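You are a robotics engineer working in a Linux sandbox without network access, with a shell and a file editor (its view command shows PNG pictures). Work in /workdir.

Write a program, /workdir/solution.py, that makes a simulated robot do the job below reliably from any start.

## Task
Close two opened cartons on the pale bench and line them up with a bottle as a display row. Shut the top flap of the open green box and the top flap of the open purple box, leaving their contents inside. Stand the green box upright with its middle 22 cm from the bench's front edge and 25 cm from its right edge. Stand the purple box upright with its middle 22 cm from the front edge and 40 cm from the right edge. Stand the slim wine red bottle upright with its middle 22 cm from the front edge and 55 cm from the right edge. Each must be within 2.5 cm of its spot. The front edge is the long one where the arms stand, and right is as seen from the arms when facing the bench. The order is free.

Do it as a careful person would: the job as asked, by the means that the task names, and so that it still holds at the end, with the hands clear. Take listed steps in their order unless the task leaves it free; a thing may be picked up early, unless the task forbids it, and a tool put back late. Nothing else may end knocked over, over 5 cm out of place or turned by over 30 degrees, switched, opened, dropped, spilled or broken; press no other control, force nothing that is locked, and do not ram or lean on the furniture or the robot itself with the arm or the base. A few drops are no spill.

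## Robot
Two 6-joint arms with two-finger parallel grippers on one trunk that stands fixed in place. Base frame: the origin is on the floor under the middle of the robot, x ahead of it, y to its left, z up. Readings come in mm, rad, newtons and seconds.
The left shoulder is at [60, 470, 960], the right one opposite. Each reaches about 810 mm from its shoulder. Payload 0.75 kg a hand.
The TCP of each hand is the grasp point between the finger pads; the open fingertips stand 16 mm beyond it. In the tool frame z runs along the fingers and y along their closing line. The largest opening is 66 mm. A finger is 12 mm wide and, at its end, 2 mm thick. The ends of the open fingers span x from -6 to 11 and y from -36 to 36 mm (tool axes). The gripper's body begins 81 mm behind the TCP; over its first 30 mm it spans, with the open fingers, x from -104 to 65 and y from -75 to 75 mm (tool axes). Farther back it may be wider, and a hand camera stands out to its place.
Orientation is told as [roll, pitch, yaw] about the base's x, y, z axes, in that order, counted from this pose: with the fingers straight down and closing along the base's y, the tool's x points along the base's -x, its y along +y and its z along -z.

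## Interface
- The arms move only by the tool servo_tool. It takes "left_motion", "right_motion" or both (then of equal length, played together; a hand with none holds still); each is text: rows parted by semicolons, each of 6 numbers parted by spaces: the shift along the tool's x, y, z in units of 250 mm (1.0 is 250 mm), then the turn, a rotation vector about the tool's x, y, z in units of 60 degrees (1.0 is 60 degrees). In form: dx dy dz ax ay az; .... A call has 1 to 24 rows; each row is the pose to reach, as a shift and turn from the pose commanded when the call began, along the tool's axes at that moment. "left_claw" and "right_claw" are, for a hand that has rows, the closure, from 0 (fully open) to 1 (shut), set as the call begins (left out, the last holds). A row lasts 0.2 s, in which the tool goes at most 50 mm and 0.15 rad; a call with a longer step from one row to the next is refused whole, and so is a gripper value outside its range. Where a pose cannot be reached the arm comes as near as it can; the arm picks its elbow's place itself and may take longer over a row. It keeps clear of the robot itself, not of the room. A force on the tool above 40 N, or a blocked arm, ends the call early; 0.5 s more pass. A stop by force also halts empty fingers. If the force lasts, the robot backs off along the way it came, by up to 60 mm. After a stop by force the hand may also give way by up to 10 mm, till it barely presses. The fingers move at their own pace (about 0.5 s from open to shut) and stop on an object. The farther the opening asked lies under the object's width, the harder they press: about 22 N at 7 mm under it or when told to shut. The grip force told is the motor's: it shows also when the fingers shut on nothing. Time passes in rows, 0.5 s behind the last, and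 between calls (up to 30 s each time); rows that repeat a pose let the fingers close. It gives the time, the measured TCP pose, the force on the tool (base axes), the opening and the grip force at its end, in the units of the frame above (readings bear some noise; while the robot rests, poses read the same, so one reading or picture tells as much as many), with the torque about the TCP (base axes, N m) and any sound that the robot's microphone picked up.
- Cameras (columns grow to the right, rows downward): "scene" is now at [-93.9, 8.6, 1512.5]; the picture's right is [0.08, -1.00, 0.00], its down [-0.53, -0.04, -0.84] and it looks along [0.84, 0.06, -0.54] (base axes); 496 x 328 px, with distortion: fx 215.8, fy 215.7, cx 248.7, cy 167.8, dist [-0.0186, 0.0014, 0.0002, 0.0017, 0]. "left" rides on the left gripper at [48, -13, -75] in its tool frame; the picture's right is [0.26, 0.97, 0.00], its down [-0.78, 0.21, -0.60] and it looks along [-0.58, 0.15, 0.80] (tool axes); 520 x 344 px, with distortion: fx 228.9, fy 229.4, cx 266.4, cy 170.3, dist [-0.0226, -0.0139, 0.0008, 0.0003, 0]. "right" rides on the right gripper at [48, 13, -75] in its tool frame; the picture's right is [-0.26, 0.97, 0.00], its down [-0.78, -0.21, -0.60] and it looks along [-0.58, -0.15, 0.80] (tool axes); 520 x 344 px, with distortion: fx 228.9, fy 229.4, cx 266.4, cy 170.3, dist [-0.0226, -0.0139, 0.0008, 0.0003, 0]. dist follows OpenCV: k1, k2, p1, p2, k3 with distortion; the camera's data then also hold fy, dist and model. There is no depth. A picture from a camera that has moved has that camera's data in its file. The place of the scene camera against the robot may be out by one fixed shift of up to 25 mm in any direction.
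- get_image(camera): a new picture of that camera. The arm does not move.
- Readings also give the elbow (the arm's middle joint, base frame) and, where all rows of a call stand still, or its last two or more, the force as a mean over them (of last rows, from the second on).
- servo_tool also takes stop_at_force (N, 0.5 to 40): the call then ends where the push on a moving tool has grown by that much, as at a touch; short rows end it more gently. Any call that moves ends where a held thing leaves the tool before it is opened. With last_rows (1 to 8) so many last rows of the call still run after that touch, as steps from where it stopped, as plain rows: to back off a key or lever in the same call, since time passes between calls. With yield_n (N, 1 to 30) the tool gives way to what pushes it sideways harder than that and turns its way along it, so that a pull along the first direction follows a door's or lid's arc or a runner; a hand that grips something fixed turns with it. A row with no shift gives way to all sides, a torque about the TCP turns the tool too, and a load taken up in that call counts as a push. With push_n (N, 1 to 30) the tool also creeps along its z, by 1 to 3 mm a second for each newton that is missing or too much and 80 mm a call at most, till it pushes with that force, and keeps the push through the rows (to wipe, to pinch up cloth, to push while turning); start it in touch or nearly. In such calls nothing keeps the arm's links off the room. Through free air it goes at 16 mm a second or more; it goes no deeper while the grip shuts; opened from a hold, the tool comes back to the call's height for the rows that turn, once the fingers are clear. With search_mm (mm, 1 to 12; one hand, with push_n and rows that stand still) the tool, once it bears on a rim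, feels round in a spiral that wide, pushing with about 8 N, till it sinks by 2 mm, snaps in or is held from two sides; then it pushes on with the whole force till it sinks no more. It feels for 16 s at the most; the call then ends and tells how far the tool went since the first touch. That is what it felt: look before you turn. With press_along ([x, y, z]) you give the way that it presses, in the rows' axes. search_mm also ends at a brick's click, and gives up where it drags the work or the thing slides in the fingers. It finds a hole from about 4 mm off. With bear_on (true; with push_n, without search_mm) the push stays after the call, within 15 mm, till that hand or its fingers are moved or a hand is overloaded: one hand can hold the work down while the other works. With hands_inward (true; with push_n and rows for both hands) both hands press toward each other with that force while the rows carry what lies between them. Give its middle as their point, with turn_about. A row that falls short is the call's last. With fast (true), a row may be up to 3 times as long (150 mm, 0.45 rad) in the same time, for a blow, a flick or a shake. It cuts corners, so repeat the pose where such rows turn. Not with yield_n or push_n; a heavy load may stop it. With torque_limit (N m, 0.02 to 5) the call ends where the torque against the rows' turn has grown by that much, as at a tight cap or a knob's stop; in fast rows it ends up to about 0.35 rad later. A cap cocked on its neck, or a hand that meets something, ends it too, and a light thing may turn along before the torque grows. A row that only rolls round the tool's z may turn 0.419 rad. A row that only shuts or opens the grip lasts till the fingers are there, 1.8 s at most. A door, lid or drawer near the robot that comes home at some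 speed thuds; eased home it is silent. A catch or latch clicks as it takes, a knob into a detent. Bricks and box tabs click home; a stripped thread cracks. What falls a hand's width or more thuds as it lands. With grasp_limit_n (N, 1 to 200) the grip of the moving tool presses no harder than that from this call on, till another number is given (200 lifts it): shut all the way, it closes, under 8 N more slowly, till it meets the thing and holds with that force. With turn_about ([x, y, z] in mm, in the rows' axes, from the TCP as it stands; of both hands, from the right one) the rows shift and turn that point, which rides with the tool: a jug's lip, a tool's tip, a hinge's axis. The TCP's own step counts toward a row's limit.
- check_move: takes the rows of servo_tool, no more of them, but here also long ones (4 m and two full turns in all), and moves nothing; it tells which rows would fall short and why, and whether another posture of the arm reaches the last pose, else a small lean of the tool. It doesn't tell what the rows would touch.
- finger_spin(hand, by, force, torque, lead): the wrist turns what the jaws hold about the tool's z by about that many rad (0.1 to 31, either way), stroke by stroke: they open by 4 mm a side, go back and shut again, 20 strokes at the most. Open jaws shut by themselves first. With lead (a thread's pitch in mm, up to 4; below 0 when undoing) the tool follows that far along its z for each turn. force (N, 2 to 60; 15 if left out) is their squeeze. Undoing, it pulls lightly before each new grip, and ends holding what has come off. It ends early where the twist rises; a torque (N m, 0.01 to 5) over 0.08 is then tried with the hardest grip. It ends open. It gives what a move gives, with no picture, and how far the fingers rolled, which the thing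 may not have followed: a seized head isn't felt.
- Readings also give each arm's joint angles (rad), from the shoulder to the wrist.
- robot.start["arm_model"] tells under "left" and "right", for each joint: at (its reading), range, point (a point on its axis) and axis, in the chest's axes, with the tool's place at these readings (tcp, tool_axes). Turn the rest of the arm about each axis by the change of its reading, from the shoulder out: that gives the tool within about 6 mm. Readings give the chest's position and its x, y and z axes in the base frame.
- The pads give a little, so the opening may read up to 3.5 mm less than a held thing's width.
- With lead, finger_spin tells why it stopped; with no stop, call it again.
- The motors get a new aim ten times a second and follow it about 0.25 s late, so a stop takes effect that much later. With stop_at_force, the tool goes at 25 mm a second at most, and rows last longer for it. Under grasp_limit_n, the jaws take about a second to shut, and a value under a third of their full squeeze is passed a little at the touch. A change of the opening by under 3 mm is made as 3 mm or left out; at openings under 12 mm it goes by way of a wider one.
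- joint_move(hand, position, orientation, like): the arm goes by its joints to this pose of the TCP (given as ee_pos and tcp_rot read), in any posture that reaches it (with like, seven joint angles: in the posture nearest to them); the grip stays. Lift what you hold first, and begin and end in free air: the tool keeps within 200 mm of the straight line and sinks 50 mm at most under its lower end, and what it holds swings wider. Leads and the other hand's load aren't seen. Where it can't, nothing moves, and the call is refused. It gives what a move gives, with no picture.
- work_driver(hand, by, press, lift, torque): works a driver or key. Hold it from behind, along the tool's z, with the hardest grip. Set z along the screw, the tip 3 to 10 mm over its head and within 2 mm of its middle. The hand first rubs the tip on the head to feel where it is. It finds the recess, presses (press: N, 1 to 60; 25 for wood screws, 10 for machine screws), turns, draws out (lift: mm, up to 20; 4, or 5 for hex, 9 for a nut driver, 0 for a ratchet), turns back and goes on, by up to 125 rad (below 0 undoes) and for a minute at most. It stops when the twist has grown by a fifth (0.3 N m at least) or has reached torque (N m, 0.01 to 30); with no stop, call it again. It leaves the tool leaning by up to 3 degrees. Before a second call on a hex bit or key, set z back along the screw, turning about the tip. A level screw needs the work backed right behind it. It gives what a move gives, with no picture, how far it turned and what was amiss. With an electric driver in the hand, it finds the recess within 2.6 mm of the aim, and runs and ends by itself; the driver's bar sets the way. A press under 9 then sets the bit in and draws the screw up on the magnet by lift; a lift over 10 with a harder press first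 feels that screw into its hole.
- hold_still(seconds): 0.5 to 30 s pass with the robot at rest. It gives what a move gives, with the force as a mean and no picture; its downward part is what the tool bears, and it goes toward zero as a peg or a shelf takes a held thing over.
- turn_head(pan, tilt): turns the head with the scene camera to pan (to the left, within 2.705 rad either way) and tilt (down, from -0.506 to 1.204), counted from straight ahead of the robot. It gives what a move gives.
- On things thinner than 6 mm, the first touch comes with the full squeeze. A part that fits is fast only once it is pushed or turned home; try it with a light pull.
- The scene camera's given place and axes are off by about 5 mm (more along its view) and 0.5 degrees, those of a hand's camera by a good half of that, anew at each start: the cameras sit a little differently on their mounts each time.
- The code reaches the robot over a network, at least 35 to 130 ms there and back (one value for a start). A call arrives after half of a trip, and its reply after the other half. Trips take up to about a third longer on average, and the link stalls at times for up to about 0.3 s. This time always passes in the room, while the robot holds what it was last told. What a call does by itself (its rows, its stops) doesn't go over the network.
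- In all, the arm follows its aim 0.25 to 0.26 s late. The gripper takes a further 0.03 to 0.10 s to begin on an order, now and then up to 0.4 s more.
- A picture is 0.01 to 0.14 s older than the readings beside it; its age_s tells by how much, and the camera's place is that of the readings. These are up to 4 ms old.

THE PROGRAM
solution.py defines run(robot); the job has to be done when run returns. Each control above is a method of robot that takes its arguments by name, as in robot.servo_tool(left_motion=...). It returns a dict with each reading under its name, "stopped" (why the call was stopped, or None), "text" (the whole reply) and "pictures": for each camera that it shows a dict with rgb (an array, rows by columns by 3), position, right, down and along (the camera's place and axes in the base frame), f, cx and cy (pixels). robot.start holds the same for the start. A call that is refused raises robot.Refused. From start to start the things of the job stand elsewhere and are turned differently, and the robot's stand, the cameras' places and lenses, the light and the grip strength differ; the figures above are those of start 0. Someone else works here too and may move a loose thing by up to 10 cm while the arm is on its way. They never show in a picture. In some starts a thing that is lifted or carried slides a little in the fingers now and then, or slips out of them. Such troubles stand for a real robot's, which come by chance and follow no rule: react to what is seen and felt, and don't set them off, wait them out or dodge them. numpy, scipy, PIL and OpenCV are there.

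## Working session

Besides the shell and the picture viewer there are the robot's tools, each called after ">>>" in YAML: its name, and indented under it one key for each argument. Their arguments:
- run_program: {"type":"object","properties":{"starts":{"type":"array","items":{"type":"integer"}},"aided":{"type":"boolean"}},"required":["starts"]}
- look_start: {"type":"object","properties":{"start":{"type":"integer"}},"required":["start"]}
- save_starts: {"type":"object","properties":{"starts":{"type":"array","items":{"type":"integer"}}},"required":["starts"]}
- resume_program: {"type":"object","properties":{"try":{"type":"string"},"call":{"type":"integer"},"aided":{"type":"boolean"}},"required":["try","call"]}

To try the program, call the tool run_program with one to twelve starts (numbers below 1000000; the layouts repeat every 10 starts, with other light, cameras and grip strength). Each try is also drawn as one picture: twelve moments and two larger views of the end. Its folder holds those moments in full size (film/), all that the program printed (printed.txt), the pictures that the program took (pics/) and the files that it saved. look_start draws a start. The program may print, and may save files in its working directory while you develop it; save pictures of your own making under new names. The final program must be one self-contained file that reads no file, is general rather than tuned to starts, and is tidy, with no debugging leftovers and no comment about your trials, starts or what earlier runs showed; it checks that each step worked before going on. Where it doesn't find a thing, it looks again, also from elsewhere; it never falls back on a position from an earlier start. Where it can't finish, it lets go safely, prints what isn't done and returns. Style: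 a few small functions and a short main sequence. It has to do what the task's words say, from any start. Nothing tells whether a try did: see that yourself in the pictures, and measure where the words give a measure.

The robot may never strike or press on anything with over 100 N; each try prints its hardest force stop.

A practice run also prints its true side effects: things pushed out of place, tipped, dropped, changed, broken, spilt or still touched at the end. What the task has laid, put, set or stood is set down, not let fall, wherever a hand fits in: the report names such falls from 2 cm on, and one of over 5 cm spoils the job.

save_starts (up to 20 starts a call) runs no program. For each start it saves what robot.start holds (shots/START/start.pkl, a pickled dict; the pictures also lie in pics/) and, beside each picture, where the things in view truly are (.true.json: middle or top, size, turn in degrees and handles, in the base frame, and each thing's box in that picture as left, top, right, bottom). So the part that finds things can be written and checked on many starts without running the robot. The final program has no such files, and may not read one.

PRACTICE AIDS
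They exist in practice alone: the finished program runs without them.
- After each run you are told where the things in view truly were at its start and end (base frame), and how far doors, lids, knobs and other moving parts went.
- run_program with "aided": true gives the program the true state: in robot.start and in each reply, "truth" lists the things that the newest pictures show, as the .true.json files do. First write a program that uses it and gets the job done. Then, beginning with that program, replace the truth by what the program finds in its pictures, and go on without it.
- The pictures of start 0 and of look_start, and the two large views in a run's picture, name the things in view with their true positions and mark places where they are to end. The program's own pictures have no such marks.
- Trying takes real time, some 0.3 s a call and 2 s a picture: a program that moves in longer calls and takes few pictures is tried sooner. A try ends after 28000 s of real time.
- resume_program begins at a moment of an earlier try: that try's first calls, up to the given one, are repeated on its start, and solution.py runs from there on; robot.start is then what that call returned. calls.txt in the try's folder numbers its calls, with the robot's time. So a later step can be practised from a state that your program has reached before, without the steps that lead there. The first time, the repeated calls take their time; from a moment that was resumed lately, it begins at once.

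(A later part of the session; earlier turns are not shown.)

>>> run_program:
  starts: [20010,20121,20232,20343,20454,20565,20676,20787,20898,20909,21013,21127]

```text
start 20010: the program ran to its end; ended at 342 s after 205 calls; force stops 0; side effects: none; picture: runs/016_start20010/film.png
truly, at the start (base frame, mm): locked wine red rinse bottle middle [424.0, 243.0, 987.0], turned 157.0 degrees; bench front strip top [470.0, 350.0, 860.0], turned -90.0 degrees; sage green hair oil box flap middle [531.0, 104.0, 1034.0], turned to 120.0 degrees (shut 0.0, open 160.0); plum shampoo box flap middle [511.0, -39.0, 1099.0], turned to 120.0 degrees (shut 0.0, open 160.0); plum shampoo box middle [511.0, -80.0, 966.0], turned 0.0 degrees; sage green hair oil box middle [531.0, 70.0, 936.0], turned 0.0 degrees
truly, at the end (base frame, mm): locked wine red rinse bottle middle [565.0, 146.0, 987.0], turned 135.0 degrees; bench front strip top [470.0, 350.0, 860.0], turned -90.0 degrees; sage green hair oil box flap middle [558.0, -151.0, 1012.0], turned to -0.0 degrees (shut 0.0, open 160.0); plum shampoo box flap middle [558.0, -3.0, 1073.0], turned to -0.0 degrees (shut 0.0, open 160.0); plum shampoo box middle [558.0, -1.0, 966.0], turned 0.0 degrees; sage green hair oil box middle [558.0, -150.0, 936.0], turned -2.0 degrees
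truly, parts that move: sage green hair oil box flap turns from 0 (shut) to 160 (open) degrees: 120 at the start, -0 to 120.1 on the way, -0 at the end; plum shampoo box flap turns from 0 (shut) to 160 (open) degrees: 120 at the start, -0 to 120 on the way, -0 at the end; check scale tare button slides from 0 (shut) to 2 (open) mm: -0 at the start, -0 to -0 on the way, -0 at the end; copper brown shampoo bottle pump slides from 0 (shut) to 8 (open) mm: -0 at the start, -0 to -0 on the way, -0 at the end; hair mask flip lid turns from 0 (shut) to 150 (open) degrees: -0 at the start, -0 to -0 on the way, -0 at the end
Both boxes are shut and the row stands.

start 20121: the program ran to its end; ended at 312 s after 183 calls; force stops 0; side effects: none; picture: runs/016_start20121/film.png
truly, at the start (base frame, mm): locked wine red rinse bottle middle [456.0, 185.0, 987.0], turned -165.0 degrees; bench front strip top [420.0, 300.0, 860.0], turned -90.0 degrees; sage green hair oil box flap middle [357.0, 54.0, 1034.0], turned to 120.0 degrees (shut 0.0, open 160.0); plum shampoo box flap middle [337.0, -89.0, 1099.0], turned to 120.0 degrees (shut 0.0, open 160.0); plum shampoo box middle [337.0, -130.0, 966.0], turned 0.0 degrees; sage green hair oil box middle [357.0, 20.0, 936.0], turned 0.0 degrees; repair shampoo flask middle [337.0, -130.0, 964.0], turned 0.0 degrees
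truly, at the end (base frame, mm): locked wine red rinse bottle middle [509.0, 99.0, 988.0], turned 173.0 degrees; bench front strip top [420.0, 300.0, 860.0], turned -90.0 degrees; sage green hair oil box flap middle [510.0, -205.0, 1012.0], turned to -0.0 degrees (shut 0.0, open 160.0); plum shampoo box flap middle [509.0, -50.0, 1073.0], turned to -0.0 degrees (shut 0.0, open 160.0); plum shampoo box middle [509.0, -48.0, 966.0], turned 0.0 degrees; sage green hair oil box middle [510.0, -203.0, 936.0], turned 0.0 degrees
truly, parts that move: sage green hair oil box flap turns from 0 (shut) to 160 (open) degrees: 120 at the start, -0 to 120 on the way, -0 at the end; plum shampoo box flap turns from 0 (shut) to 160 (open) degrees: 120 at the start, -0 to 120 on the way, -0 at the end; check scale tare button slides from 0 (shut) to 2 (open) mm: -0 at the start, -0 to -0 on the way, -0 at the end; hair mask flip lid turns from 0 (shut) to 150 (open) degrees: -0 at the start, -0 to -0 on the way, -0 at the end; conditioner flip lid turns from 0 (shut) to 150 (open) degrees: -0 at the start, -0 to -0 on the way, -0 at the end; conditioner flip lid turns from 0 (shut) to 150 (open) degrees: -0 at the start, -0 to -0 on the way, -0 at the end; conditioner flip lid turns from 0 (shut) to 150 (open) degrees: -0 at the start, -0 to -0 on the way, -0 at the end; conditioner flip lid turns from 0 (shut) to 150 (open) degrees: -0 at the start, -0 to -0 on the way, -0 at the end
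Both boxes are shut and the row stands.

start 20232: the program ran to its end; ended at 303 s after 185 calls; force stops 0; side effects: none; picture: runs/016_start20232/film.png
truly, at the start (base frame, mm): locked wine red rinse bottle middle [479.0, 222.0, 987.0], turned -104.0 degrees; bench front strip top [470.0, 350.0, 860.0], turned -90.0 degrees; sage green hair oil box flap middle [409.0, 104.0, 1034.0], turned to 120.0 degrees (shut 0.0, open 160.0); plum shampoo box flap middle [389.0, -39.0, 1099.0], turned to 120.0 degrees (shut 0.0, open 160.0); plum shampoo box middle [389.0, -80.0, 966.0], turned 0.0 degrees; sage green hair oil box middle [409.0, 70.0, 936.0], turned 0.0 degrees
truly, at the end (base frame, mm): locked wine red rinse bottle middle [556.0, 141.0, 987.0], turned -126.0 degrees; bench front strip top [470.0, 350.0, 860.0], turned -90.0 degrees; sage green hair oil box flap middle [562.0, -159.0, 1012.0], turned to -0.0 degrees (shut 0.0, open 160.0); plum shampoo box flap middle [553.0, -2.0, 1073.0], turned to -0.0 degrees (shut 0.0, open 160.0); plum shampoo box middle [553.0, 0.0, 966.0], turned 2.0 degrees; sage green hair oil box middle [562.0, -157.0, 936.0], turned 0.0 degrees
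truly, parts that move: sage green hair oil box flap turns from 0 (shut) to 160 (open) degrees: 120 at the start, -0 to 120 on the way, -0 at the end; plum shampoo box flap turns from 0 (shut) to 160 (open) degrees: 120 at the start, -0 to 120 on the way, -0 at the end; hair mask flip lid turns from 0 (shut) to 150 (open) degrees: -0 at the start, -0 to -0 on the way, -0 at the end; check scale tare button slides from 0 (shut) to 2 (open) mm: -0 at the start, -0 to -0 on the way, -0 at the end; conditioner flip lid turns from 0 (shut) to 150 (open) degrees: -0 at the start, -0 to -0 on the way, -0 at the end; conditioner flip lid turns from 0 (shut) to 150 (open) degrees: -0 at the start, -0 to -0 on the way, -0 at the end; conditioner flip lid turns from 0 (shut) to 150 (open) degrees: -0 at the start, -0 to -0 on the way, -0 at the end; conditioner flip lid turns from 0 (shut) to 150 (open) degrees: -0 at the start, -0 to -0 on the way, -0 at the end
Both boxes are shut and the row stands.

start 20343: the program ran to its end; ended at 293 s after 183 calls; force stops 0; side effects: none; picture: runs/016_start20343/film.png
truly, at the start (base frame, mm): locked wine red rinse bottle middle [533.0, 186.0, 987.0], turned 96.0 degrees; bench front strip top [470.0, 300.0, 860.0], turned -90.0 degrees; sage green hair oil box flap middle [423.0, 54.0, 1034.0], turned to 120.0 degrees (shut 0.0, open 160.0); plum shampoo box flap middle [403.0, -89.0, 1099.0], turned to 120.0 degrees (shut 0.0, open 160.0); plum shampoo box middle [403.0, -130.0, 966.0], turned 0.0 degrees; sage green hair oil box middle [423.0, 20.0, 936.0], turned 0.0 degrees; repair shampoo flask middle [403.0, -130.0, 964.0], turned 0.0 degrees
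truly, at the end (base frame, mm): locked wine red rinse bottle middle [565.0, 94.0, 987.0], turned 74.0 degrees; bench front strip top [470.0, 300.0, 860.0], turned -90.0 degrees; sage green hair oil box flap middle [560.0, -205.0, 1012.0], turned to -0.0 degrees (shut 0.0, open 160.0); plum shampoo box flap middle [563.0, -50.0, 1073.0], turned to -0.0 degrees (shut 0.0, open 160.0); plum shampoo box middle [563.0, -48.0, 966.0], turned 0.0 degrees; sage green hair oil box middle [560.0, -203.0, 936.0], turned -1.0 degrees
truly, parts that move: sage green hair oil box flap turns from 0 (shut) to 160 (open) degrees: 120 at the start, -0 to 120 on the way, -0 at the end; plum shampoo box flap turns from 0 (shut) to 160 (open) degrees: 120 at the start, -0 to 120 on the way, -0 at the end; check scale tare button slides from 0 (shut) to 2 (open) mm: -0 at the start, -0 to -0 on the way, -0 at the end; hair mask flip lid turns from 0 (shut) to 150 (open) degrees: -0 at the start, -0 to -0 on the way, -0 at the end; copper brown shampoo bottle pump slides from 0 (shut) to 8 (open) mm: -0 at the start, -0 to -0 on the way, -0 at the end; conditioner flip lid turns from 0 (shut) to 150 (open) degrees: -0 at the start, -0 to -0 on the way, -0 at the end; conditioner flip lid turns from 0 (shut) to 150 (open) degrees: -0 at the start, -0 to -0 on the way, -0 at the end; conditioner flip lid turns from 0 (shut) to 150 (open) degrees: -0 at the start, -0 to -0 on the way, -0 at the end
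Both boxes are shut and the row stands.

start 20454: the program ran to its end; ended at 294 s after 178 calls; force stops 0; side effects: none; picture: runs/016_start20454/film.png
truly, at the start (base frame, mm): locked wine red rinse bottle middle [415.0, 174.0, 987.0], turned -110.0 degrees; bench front strip top [470.0, 300.0, 860.0], turned -90.0 degrees; sage green hair oil box flap middle [517.0, 54.0, 1034.0], turned to 120.0 degrees (shut 0.0, open 160.0); plum shampoo box flap middle [497.0, -89.0, 1099.0], turned to 120.0 degrees (shut 0.0, open 160.0); plum shampoo box middle [497.0, -130.0, 966.0], turned 0.0 degrees; sage green hair oil box middle [517.0, 20.0, 936.0], turned 0.0 degrees
truly, at the end (base frame, mm): locked wine red rinse bottle middle [557.0, 95.0, 987.0], turned -111.0 degrees; bench front strip top [470.0, 300.0, 860.0], turned -90.0 degrees; sage green hair oil box flap middle [558.0, -201.0, 1012.0], turned to -0.0 degrees (shut 0.0, open 160.0); plum shampoo box flap middle [558.0, -51.0, 1073.0], turned to -0.0 degrees (shut 0.0, open 160.0); plum shampoo box middle [558.0, -49.0, 966.0], turned 0.0 degrees; sage green hair oil box middle [558.0, -199.0, 936.0], turned -2.0 degrees
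truly, parts that move: sage green hair oil box flap turns from 0 (shut) to 160 (open) degrees: 120 at the start, -0 to 120.2 on the way, -0 at the end; plum shampoo box flap turns from 0 (shut) to 160 (open) degrees: 120 at the start, -0 to 120 on the way, -0 at the end; check scale tare button slides from 0 (shut) to 2 (open) mm: -0 at the start, -0 to -0 on the way, -0 at the end; hair mask flip lid turns from 0 (shut) to 150 (open) degrees: -0 at the start, -0 to -0 on the way, -0 at the end; conditioner flip lid turns from 0 (shut) to 150 (open) degrees: -0 at the start, -0 to -0 on the way, -0 at the end; copper brown shampoo bottle pump slides from 0 (shut) to 8 (open) mm: -0 at the start, -0 to -0 on the way, -0 at the end
Both boxes are shut and the row stands.

start 20565: the program ran to its end; ended at 291 s after 182 calls; force stops 0; side effects: none; picture: runs/016_start20565/film.png
truly, at the start (base frame, mm): locked wine red rinse bottle middle [423.0, 196.0, 987.0], turned 120.0 degrees; bench front strip top [420.0, 300.0, 860.0], turned -90.0 degrees; sage green hair oil box flap middle [457.0, 54.0, 1034.0], turned to 120.0 degrees (shut 0.0, open 160.0); plum shampoo box flap middle [437.0, -89.0, 1099.0], turned to 120.0 degrees (shut 0.0, open 160.0); plum shampoo box middle [437.0, -130.0, 966.0], turned 0.0 degrees; sage green hair oil box middle [457.0, 20.0, 936.0], turned 0.0 degrees; repair shampoo flask middle [437.0, -130.0, 964.0], turned 0.0 degrees
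truly, at the end (base frame, mm): locked wine red rinse bottle middle [517.0, 99.0, 988.0], turned 120.0 degrees; bench front strip top [420.0, 300.0, 860.0], turned -90.0 degrees; sage green hair oil box flap middle [511.0, -202.0, 1012.0], turned to -0.0 degrees (shut 0.0, open 160.0); plum shampoo box flap middle [510.0, -50.0, 1073.0], turned to -0.0 degrees (shut 0.0, open 160.0); plum shampoo box middle [510.0, -48.0, 966.0], turned 0.0 degrees; sage green hair oil box middle [511.0, -200.0, 936.0], turned 0.0 degrees
truly, parts that move: sage green hair oil box flap turns from 0 (shut) to 160 (open) degrees: 120 at the start, 0 to 120.1 on the way, -0 at the end; plum shampoo box flap turns from 0 (shut) to 160 (open) degrees: 120 at the start, -0 to 120 on the way, -0 at the end; check scale tare button slides from 0 (shut) to 2 (open) mm: -0 at the start, -0 to -0 on the way, -0 at the end; hair mask flip lid turns from 0 (shut) to 150 (open) degrees: -0 at the start, -0 to -0 on the way, -0 at the end; conditioner flip lid turns from 0 (shut) to 150 (open) degrees: -0 at the start, -0 to -0 on the way, -0 at the end; copper brown shampoo bottle pump slides from 0 (shut) to 8 (open) mm: -0 at the start, -0 to -0 on the way, -0 at the end
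Both boxes are shut and the row stands.

start 20676: the program ran to its end; ended at 298 s after 183 calls; force stops 0; side effects: none; picture: runs/016_start20676/film.png
truly, at the start (base frame, mm): locked wine red rinse bottle middle [376.0, 180.0, 987.0], turned 141.0 degrees; bench front strip top [370.0, 300.0, 860.0], turned -90.0 degrees; sage green hair oil box flap middle [389.0, 54.0, 1034.0], turned to 120.0 degrees (shut 0.0, open 160.0); plum shampoo box flap middle [369.0, -89.0, 1099.0], turned to 120.0 degrees (shut 0.0, open 160.0); plum shampoo box middle [369.0, -130.0, 966.0], turned 0.0 degrees; sage green hair oil box middle [389.0, 20.0, 936.0], turned 0.0 degrees; repair shampoo flask middle [369.0, -130.0, 964.0], turned 0.0 degrees; check scale tare button middle [554.0, 305.0, 879.0], slid to -0.0 (shut 0.0, open 2.0); return slip card middle [575.0, 580.0, 860.0], turned -86.0 degrees
truly, at the end (base frame, mm): locked wine red rinse bottle middle [465.0, 98.0, 987.0], turned 119.0 degrees; bench front strip top [370.0, 300.0, 860.0], turned -90.0 degrees; sage green hair oil box flap middle [462.0, -202.0, 1012.0], turned to -0.0 degrees (shut 0.0, open 160.0); plum shampoo box flap middle [459.0, -50.0, 1073.0], turned to -0.0 degrees (shut 0.0, open 160.0); plum shampoo box middle [459.0, -48.0, 966.0], turned 0.0 degrees; sage green hair oil box middle [462.0, -200.0, 936.0], turned 0.0 degrees
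truly, parts that move: sage green hair oil box flap turns from 0 (shut) to 160 (open) degrees: 120 at the start, -0 to 120 on the way, -0 at the end; plum shampoo box flap turns from 0 (shut) to 160 (open) degrees: 120 at the start, -0 to 120 on the way, -0 at the end; check scale tare button slides from 0 (shut) to 2 (open) mm: -0 at the start, -0 to -0 on the way, -0 at the end; copper brown shampoo bottle pump slides from 0 (shut) to 8 (open) mm: -0 at the start, -0 to -0 on the way, -0 at the end; hair mask flip lid turns from 0 (shut) to 150 (open) degrees: -0 at the start, -0 to -0 on the way, -0 at the end; conditioner flip lid turns from 0 (shut) to 150 (open) degrees: -0 at the start, -0 to -0 on the way, -0 at the end; conditioner flip lid turns from 0 (shut) to 150 (open) degrees: -0 at the start, -0 to -0 on the way, -0 at the end; conditioner flip lid turns from 0 (shut) to 150 (open) degrees: -0 at the start, -0 to -0 on the way, -0 at the end
Both boxes are shut and the row stands.

start 20787: the program ran to its end; ended at 293 s after 183 calls; force stops 0; side effects: none; picture: runs/016_start20787/film.png
truly, at the start (base frame, mm): locked wine red rinse bottle middle [479.0, 189.0, 987.0], turned -77.0 degrees; bench front strip top [470.0, 300.0, 860.0], turned -90.0 degrees; sage green hair oil box flap middle [402.0, 54.0, 1034.0], turned to 120.0 degrees (shut 0.0, open 160.0); plum shampoo box flap middle [382.0, -89.0, 1099.0], turned to 120.0 degrees (shut 0.0, open 160.0); plum shampoo box middle [382.0, -130.0, 966.0], turned 0.0 degrees; sage green hair oil box middle [402.0, 20.0, 936.0], turned 0.0 degrees; repair shampoo flask middle [382.0, -130.0, 964.0], turned 0.0 degrees
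truly, at the end (base frame, mm): locked wine red rinse bottle middle [556.0, 94.0, 987.0], turned -99.0 degrees; bench front strip top [470.0, 300.0, 860.0], turned -90.0 degrees; sage green hair oil box flap middle [559.0, -203.0, 1012.0], turned to -0.0 degrees (shut 0.0, open 160.0); plum shampoo box flap middle [558.0, -52.0, 1073.0], turned to -0.0 degrees (shut 0.0, open 160.0); plum shampoo box middle [558.0, -50.0, 966.0], turned 0.0 degrees; sage green hair oil box middle [559.0, -201.0, 936.0], turned 0.0 degrees
truly, parts that move: sage green hair oil box flap turns from 0 (shut) to 160 (open) degrees: 120 at the start, -0 to 120 on the way, -0 at the end; plum shampoo box flap turns from 0 (shut) to 160 (open) degrees: 120 at the start, -0 to 120 on the way, -0 at the end; hair mask flip lid turns from 0 (shut) to 150 (open) degrees: -0 at the start, -0 to -0 on the way, -0 at the end; check scale tare button slides from 0 (shut) to 2 (open) mm: -0 at the start, -0 to -0 on the way, -0 at the end; conditioner flip lid turns from 0 (shut) to 150 (open) degrees: -0 at the start, -0 to -0 on the way, -0 at the end; conditioner flip lid turns from 0 (shut) to 150 (open) degrees: -0 at the start, -0 to -0 on the way, -0 at the end; conditioner flip lid turns from 0 (shut) to 150 (open) degrees: -0 at the start, -0 to -0 on the way, -0 at the end; conditioner flip lid turns from 0 (shut) to 150 (open) degrees: -0 at the start, -0 to -0 on the way, -0 at the end
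Both boxes are shut and the row stands.

start 20898: the program ran to its end; ended at 341 s after 212 calls; force stops 0; side effects: none; picture: runs/016_start20898/film.png
truly, at the start (base frame, mm): locked wine red rinse bottle middle [510.0, 242.0, 987.0], turned -106.0 degrees; bench front strip top [420.0, 350.0, 860.0], turned -90.0 degrees; sage green hair oil box flap middle [461.0, 104.0, 1034.0], turned to 120.0 degrees (shut 0.0, open 160.0); plum shampoo box flap middle [441.0, -39.0, 1099.0], turned to 120.0 degrees (shut 0.0, open 160.0); plum shampoo box middle [441.0, -80.0, 966.0], turned 0.0 degrees; sage green hair oil box middle [461.0, 70.0, 936.0], turned 0.0 degrees; check scale tare button middle [604.0, 355.0, 879.0], slid to -0.0 (shut 0.0, open 2.0)
truly, at the end (base frame, mm): locked wine red rinse bottle middle [503.0, 144.0, 987.0], turned -106.0 degrees; bench front strip top [420.0, 350.0, 860.0], turned -90.0 degrees; sage green hair oil box flap middle [508.0, -154.0, 1012.0], turned to -0.0 degrees (shut 0.0, open 160.0); plum shampoo box flap middle [511.0, -3.0, 1073.0], turned to -0.0 degrees (shut 0.0, open 160.0); plum shampoo box middle [511.0, -1.0, 966.0], turned 0.0 degrees; sage green hair oil box middle [508.0, -152.0, 936.0], turned -2.0 degrees
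truly, parts that move: sage green hair oil box flap turns from 0 (shut) to 160 (open) degrees: 120 at the start, -0 to 120 on the way, -0 at the end; plum shampoo box flap turns from 0 (shut) to 160 (open) degrees: 120 at the start, -0 to 120 on the way, -0 at the end; check scale tare button slides from 0 (shut) to 2 (open) mm: -0 at the start, -0 to -0 on the way, -0 at the end; hair mask flip lid turns from 0 (shut) to 150 (open) degrees: -0 at the start, -0 to -0 on the way, -0 at the end; slate blue tester bottle pump slides from 0 (shut) to 8 (open) mm: -0 at the start, -0 to -0 on the way, -0 at the end; copper brown shampoo bottle pump slides from 0 (shut) to 8 (open) mm: -0 at the start, -0 to -0 on the way, -0 at the end; conditioner flip lid turns from 0 (shut) to 150 (open) degrees: -0 at the start, -0 to -0 on the way, -0 at the end
Both boxes are shut and the row stands.

start 20909: the program ran to its end; ended at 291 s after 183 calls; force stops 0; side effects: none; picture: runs/016_start20909/film.png
truly, at the start (base frame, mm): locked wine red rinse bottle middle [437.0, 179.0, 987.0], turned 4.0 degrees; bench front strip top [470.0, 300.0, 860.0], turned -90.0 degrees; sage green hair oil box flap middle [513.0, 54.0, 1034.0], turned to 120.0 degrees (shut 0.0, open 160.0); plum shampoo box flap middle [493.0, -89.0, 1099.0], turned to 120.0 degrees (shut 0.0, open 160.0); plum shampoo box middle [493.0, -130.0, 966.0], turned 0.0 degrees; sage green hair oil box middle [513.0, 20.0, 936.0], turned 0.0 degrees; repair shampoo flask middle [493.0, -130.0, 964.0], turned 0.0 degrees
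truly, at the end (base frame, mm): locked wine red rinse bottle middle [560.0, 90.0, 987.0], turned 4.0 degrees; bench front strip top [470.0, 300.0, 860.0], turned -90.0 degrees; sage green hair oil box flap middle [555.0, -202.0, 1012.0], turned to -0.0 degrees (shut 0.0, open 160.0); plum shampoo box flap middle [564.0, -51.0, 1073.0], turned to -0.0 degrees (shut 0.0, open 160.0); plum shampoo box middle [564.0, -49.0, 966.0], turned 0.0 degrees; sage green hair oil box middle [555.0, -200.0, 936.0], turned -1.0 degrees
truly, parts that move: sage green hair oil box flap turns from 0 (shut) to 160 (open) degrees: 120 at the start, -0 to 120.1 on the way, -0 at the end; plum shampoo box flap turns from 0 (shut) to 160 (open) degrees: 120 at the start, -0 to 120 on the way, -0 at the end; check scale tare button slides from 0 (shut) to 2 (open) mm: -0 at the start, -0 to -0 on the way, -0 at the end; hair mask flip lid turns from 0 (shut) to 150 (open) degrees: -0 at the start, -0 to -0 on the way, -0 at the end; conditioner flip lid turns from 0 (shut) to 150 (open) degrees: -0 at the start, -0 to -0 on the way, -0 at the end; copper brown shampoo bottle pump slides from 0 (shut) to 8 (open) mm: -0 at the start, -0 to -0 on the way, -0 at the end
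Both boxes are shut and the row stands.

start 21013: the program ran to its end; ended at 295 s after 183 calls; force stops 0; side effects: none; picture: runs/016_start21013/film.png
truly, at the start (base frame, mm): locked wine red rinse bottle middle [533.0, 186.0, 987.0], turned 96.0 degrees; bench front strip top [470.0, 300.0, 860.0], turned -90.0 degrees; sage green hair oil box flap middle [423.0, 54.0, 1034.0], turned to 120.0 degrees (shut 0.0, open 160.0); plum shampoo box flap middle [403.0, -89.0, 1099.0], turned to 120.0 degrees (shut 0.0, open 160.0); plum shampoo box middle [403.0, -130.0, 966.0], turned 0.0 degrees; sage green hair oil box middle [423.0, 20.0, 936.0], turned 0.0 degrees; repair shampoo flask middle [403.0, -130.0, 964.0], turned 0.0 degrees
truly, at the end (base frame, mm): locked wine red rinse bottle middle [564.0, 92.0, 987.0], turned 74.0 degrees; bench front strip top [470.0, 300.0, 860.0], turned -90.0 degrees; sage green hair oil box flap middle [558.0, -206.0, 1012.0], turned to -0.0 degrees (shut 0.0, open 160.0); plum shampoo box flap middle [558.0, -51.0, 1073.0], turned to -0.0 degrees (shut 0.0, open 160.0); plum shampoo box middle [558.0, -49.0, 966.0], turned 1.0 degrees; sage green hair oil box middle [558.0, -204.0, 936.0], turned 1.0 degrees
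truly, parts that move: sage green hair oil box flap turns from 0 (shut) to 160 (open) degrees: 120 at the start, -0 to 120 on the way, -0 at the end; plum shampoo box flap turns from 0 (shut) to 160 (open) degrees: 120 at the start, -0 to 120 on the way, -0 at the end; check scale tare button slides from 0 (shut) to 2 (open) mm: -0 at the start, -0 to -0 on the way, -0 at the end; hair mask flip lid turns from 0 (shut) to 150 (open) degrees: -0 at the start, -0 to -0 on the way, -0 at the end; copper brown shampoo bottle pump slides from 0 (shut) to 8 (open) mm: -0 at the start, -0 to -0 on the way, -0 at the end; conditioner flip lid turns from 0 (shut) to 150 (open) degrees: -0 at the start, -0 to -0 on the way, -0 at the end; conditioner flip lid turns from 0 (shut) to 150 (open) degrees: -0 at the start, -0 to -0 on the way, -0 at the end; conditioner flip lid turns from 0 (shut) to 150 (open) degrees: -0 at the start, -0 to -0 on the way, -0 at the end
Both boxes are shut and the row stands.

start 21127: the program ran to its end; ended at 297 s after 182 calls; force stops 0; side effects: none; picture: runs/016_start21127/film.png
truly, at the start (base frame, mm): locked wine red rinse bottle middle [479.0, 189.0, 987.0], turned -77.0 degrees; bench front strip top [470.0, 300.0, 860.0], turned -90.0 degrees; sage green hair oil box flap middle [402.0, 54.0, 1034.0], turned to 120.0 degrees (shut 0.0, open 160.0); plum shampoo box flap middle [382.0, -89.0, 1099.0], turned to 120.0 degrees (shut 0.0, open 160.0); plum shampoo box middle [382.0, -130.0, 966.0], turned 0.0 degrees; sage green hair oil box middle [402.0, 20.0, 936.0], turned 0.0 degrees; repair shampoo flask middle [382.0, -130.0, 964.0], turned 0.0 degrees
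truly, at the end (base frame, mm): locked wine red rinse bottle middle [554.0, 87.0, 987.0], turned -99.0 degrees; bench front strip top [470.0, 300.0, 860.0], turned -90.0 degrees; sage green hair oil box flap middle [559.0, -206.0, 1012.0], turned to -0.0 degrees (shut 0.0, open 160.0); plum shampoo box flap middle [560.0, -54.0, 1073.0], turned to -0.0 degrees (shut 0.0, open 160.0); plum shampoo box middle [560.0, -52.0, 966.0], turned 3.0 degrees; sage green hair oil box middle [559.0, -204.0, 936.0], turned -2.0 degrees
truly, parts that move: sage green hair oil box flap turns from 0 (shut) to 160 (open) degrees: 120 at the start, -0 to 120 on the way, -0 at the end; plum shampoo box flap turns from 0 (shut) to 160 (open) degrees: 120 at the start, -0 to 120 on the way, -0 at the end; hair mask flip lid turns from 0 (shut) to 150 (open) degrees: -0 at the start, -0 to -0 on the way, -0 at the end; check scale tare button slides from 0 (shut) to 2 (open) mm: -0 at the start, -0 to -0 on the way, -0 at the end; conditioner flip lid turns from 0 (shut) to 150 (open) degrees: -0 at the start, -0 to -0 on the way, -0 at the end; conditioner flip lid turns from 0 (shut) to 150 (open) degrees: -0 at the start, -0 to -0 on the way, -0 at the end; conditioner flip lid turns from 0 (shut) to 150 (open) degrees: -0 at the start, -0 to -0 on the way, -0 at the end; conditioner flip lid turns from 0 (shut) to 150 (open) degrees: -0 at the start, -0 to -0 on the way, -0 at the end
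Both boxes are shut and the row stands.
```

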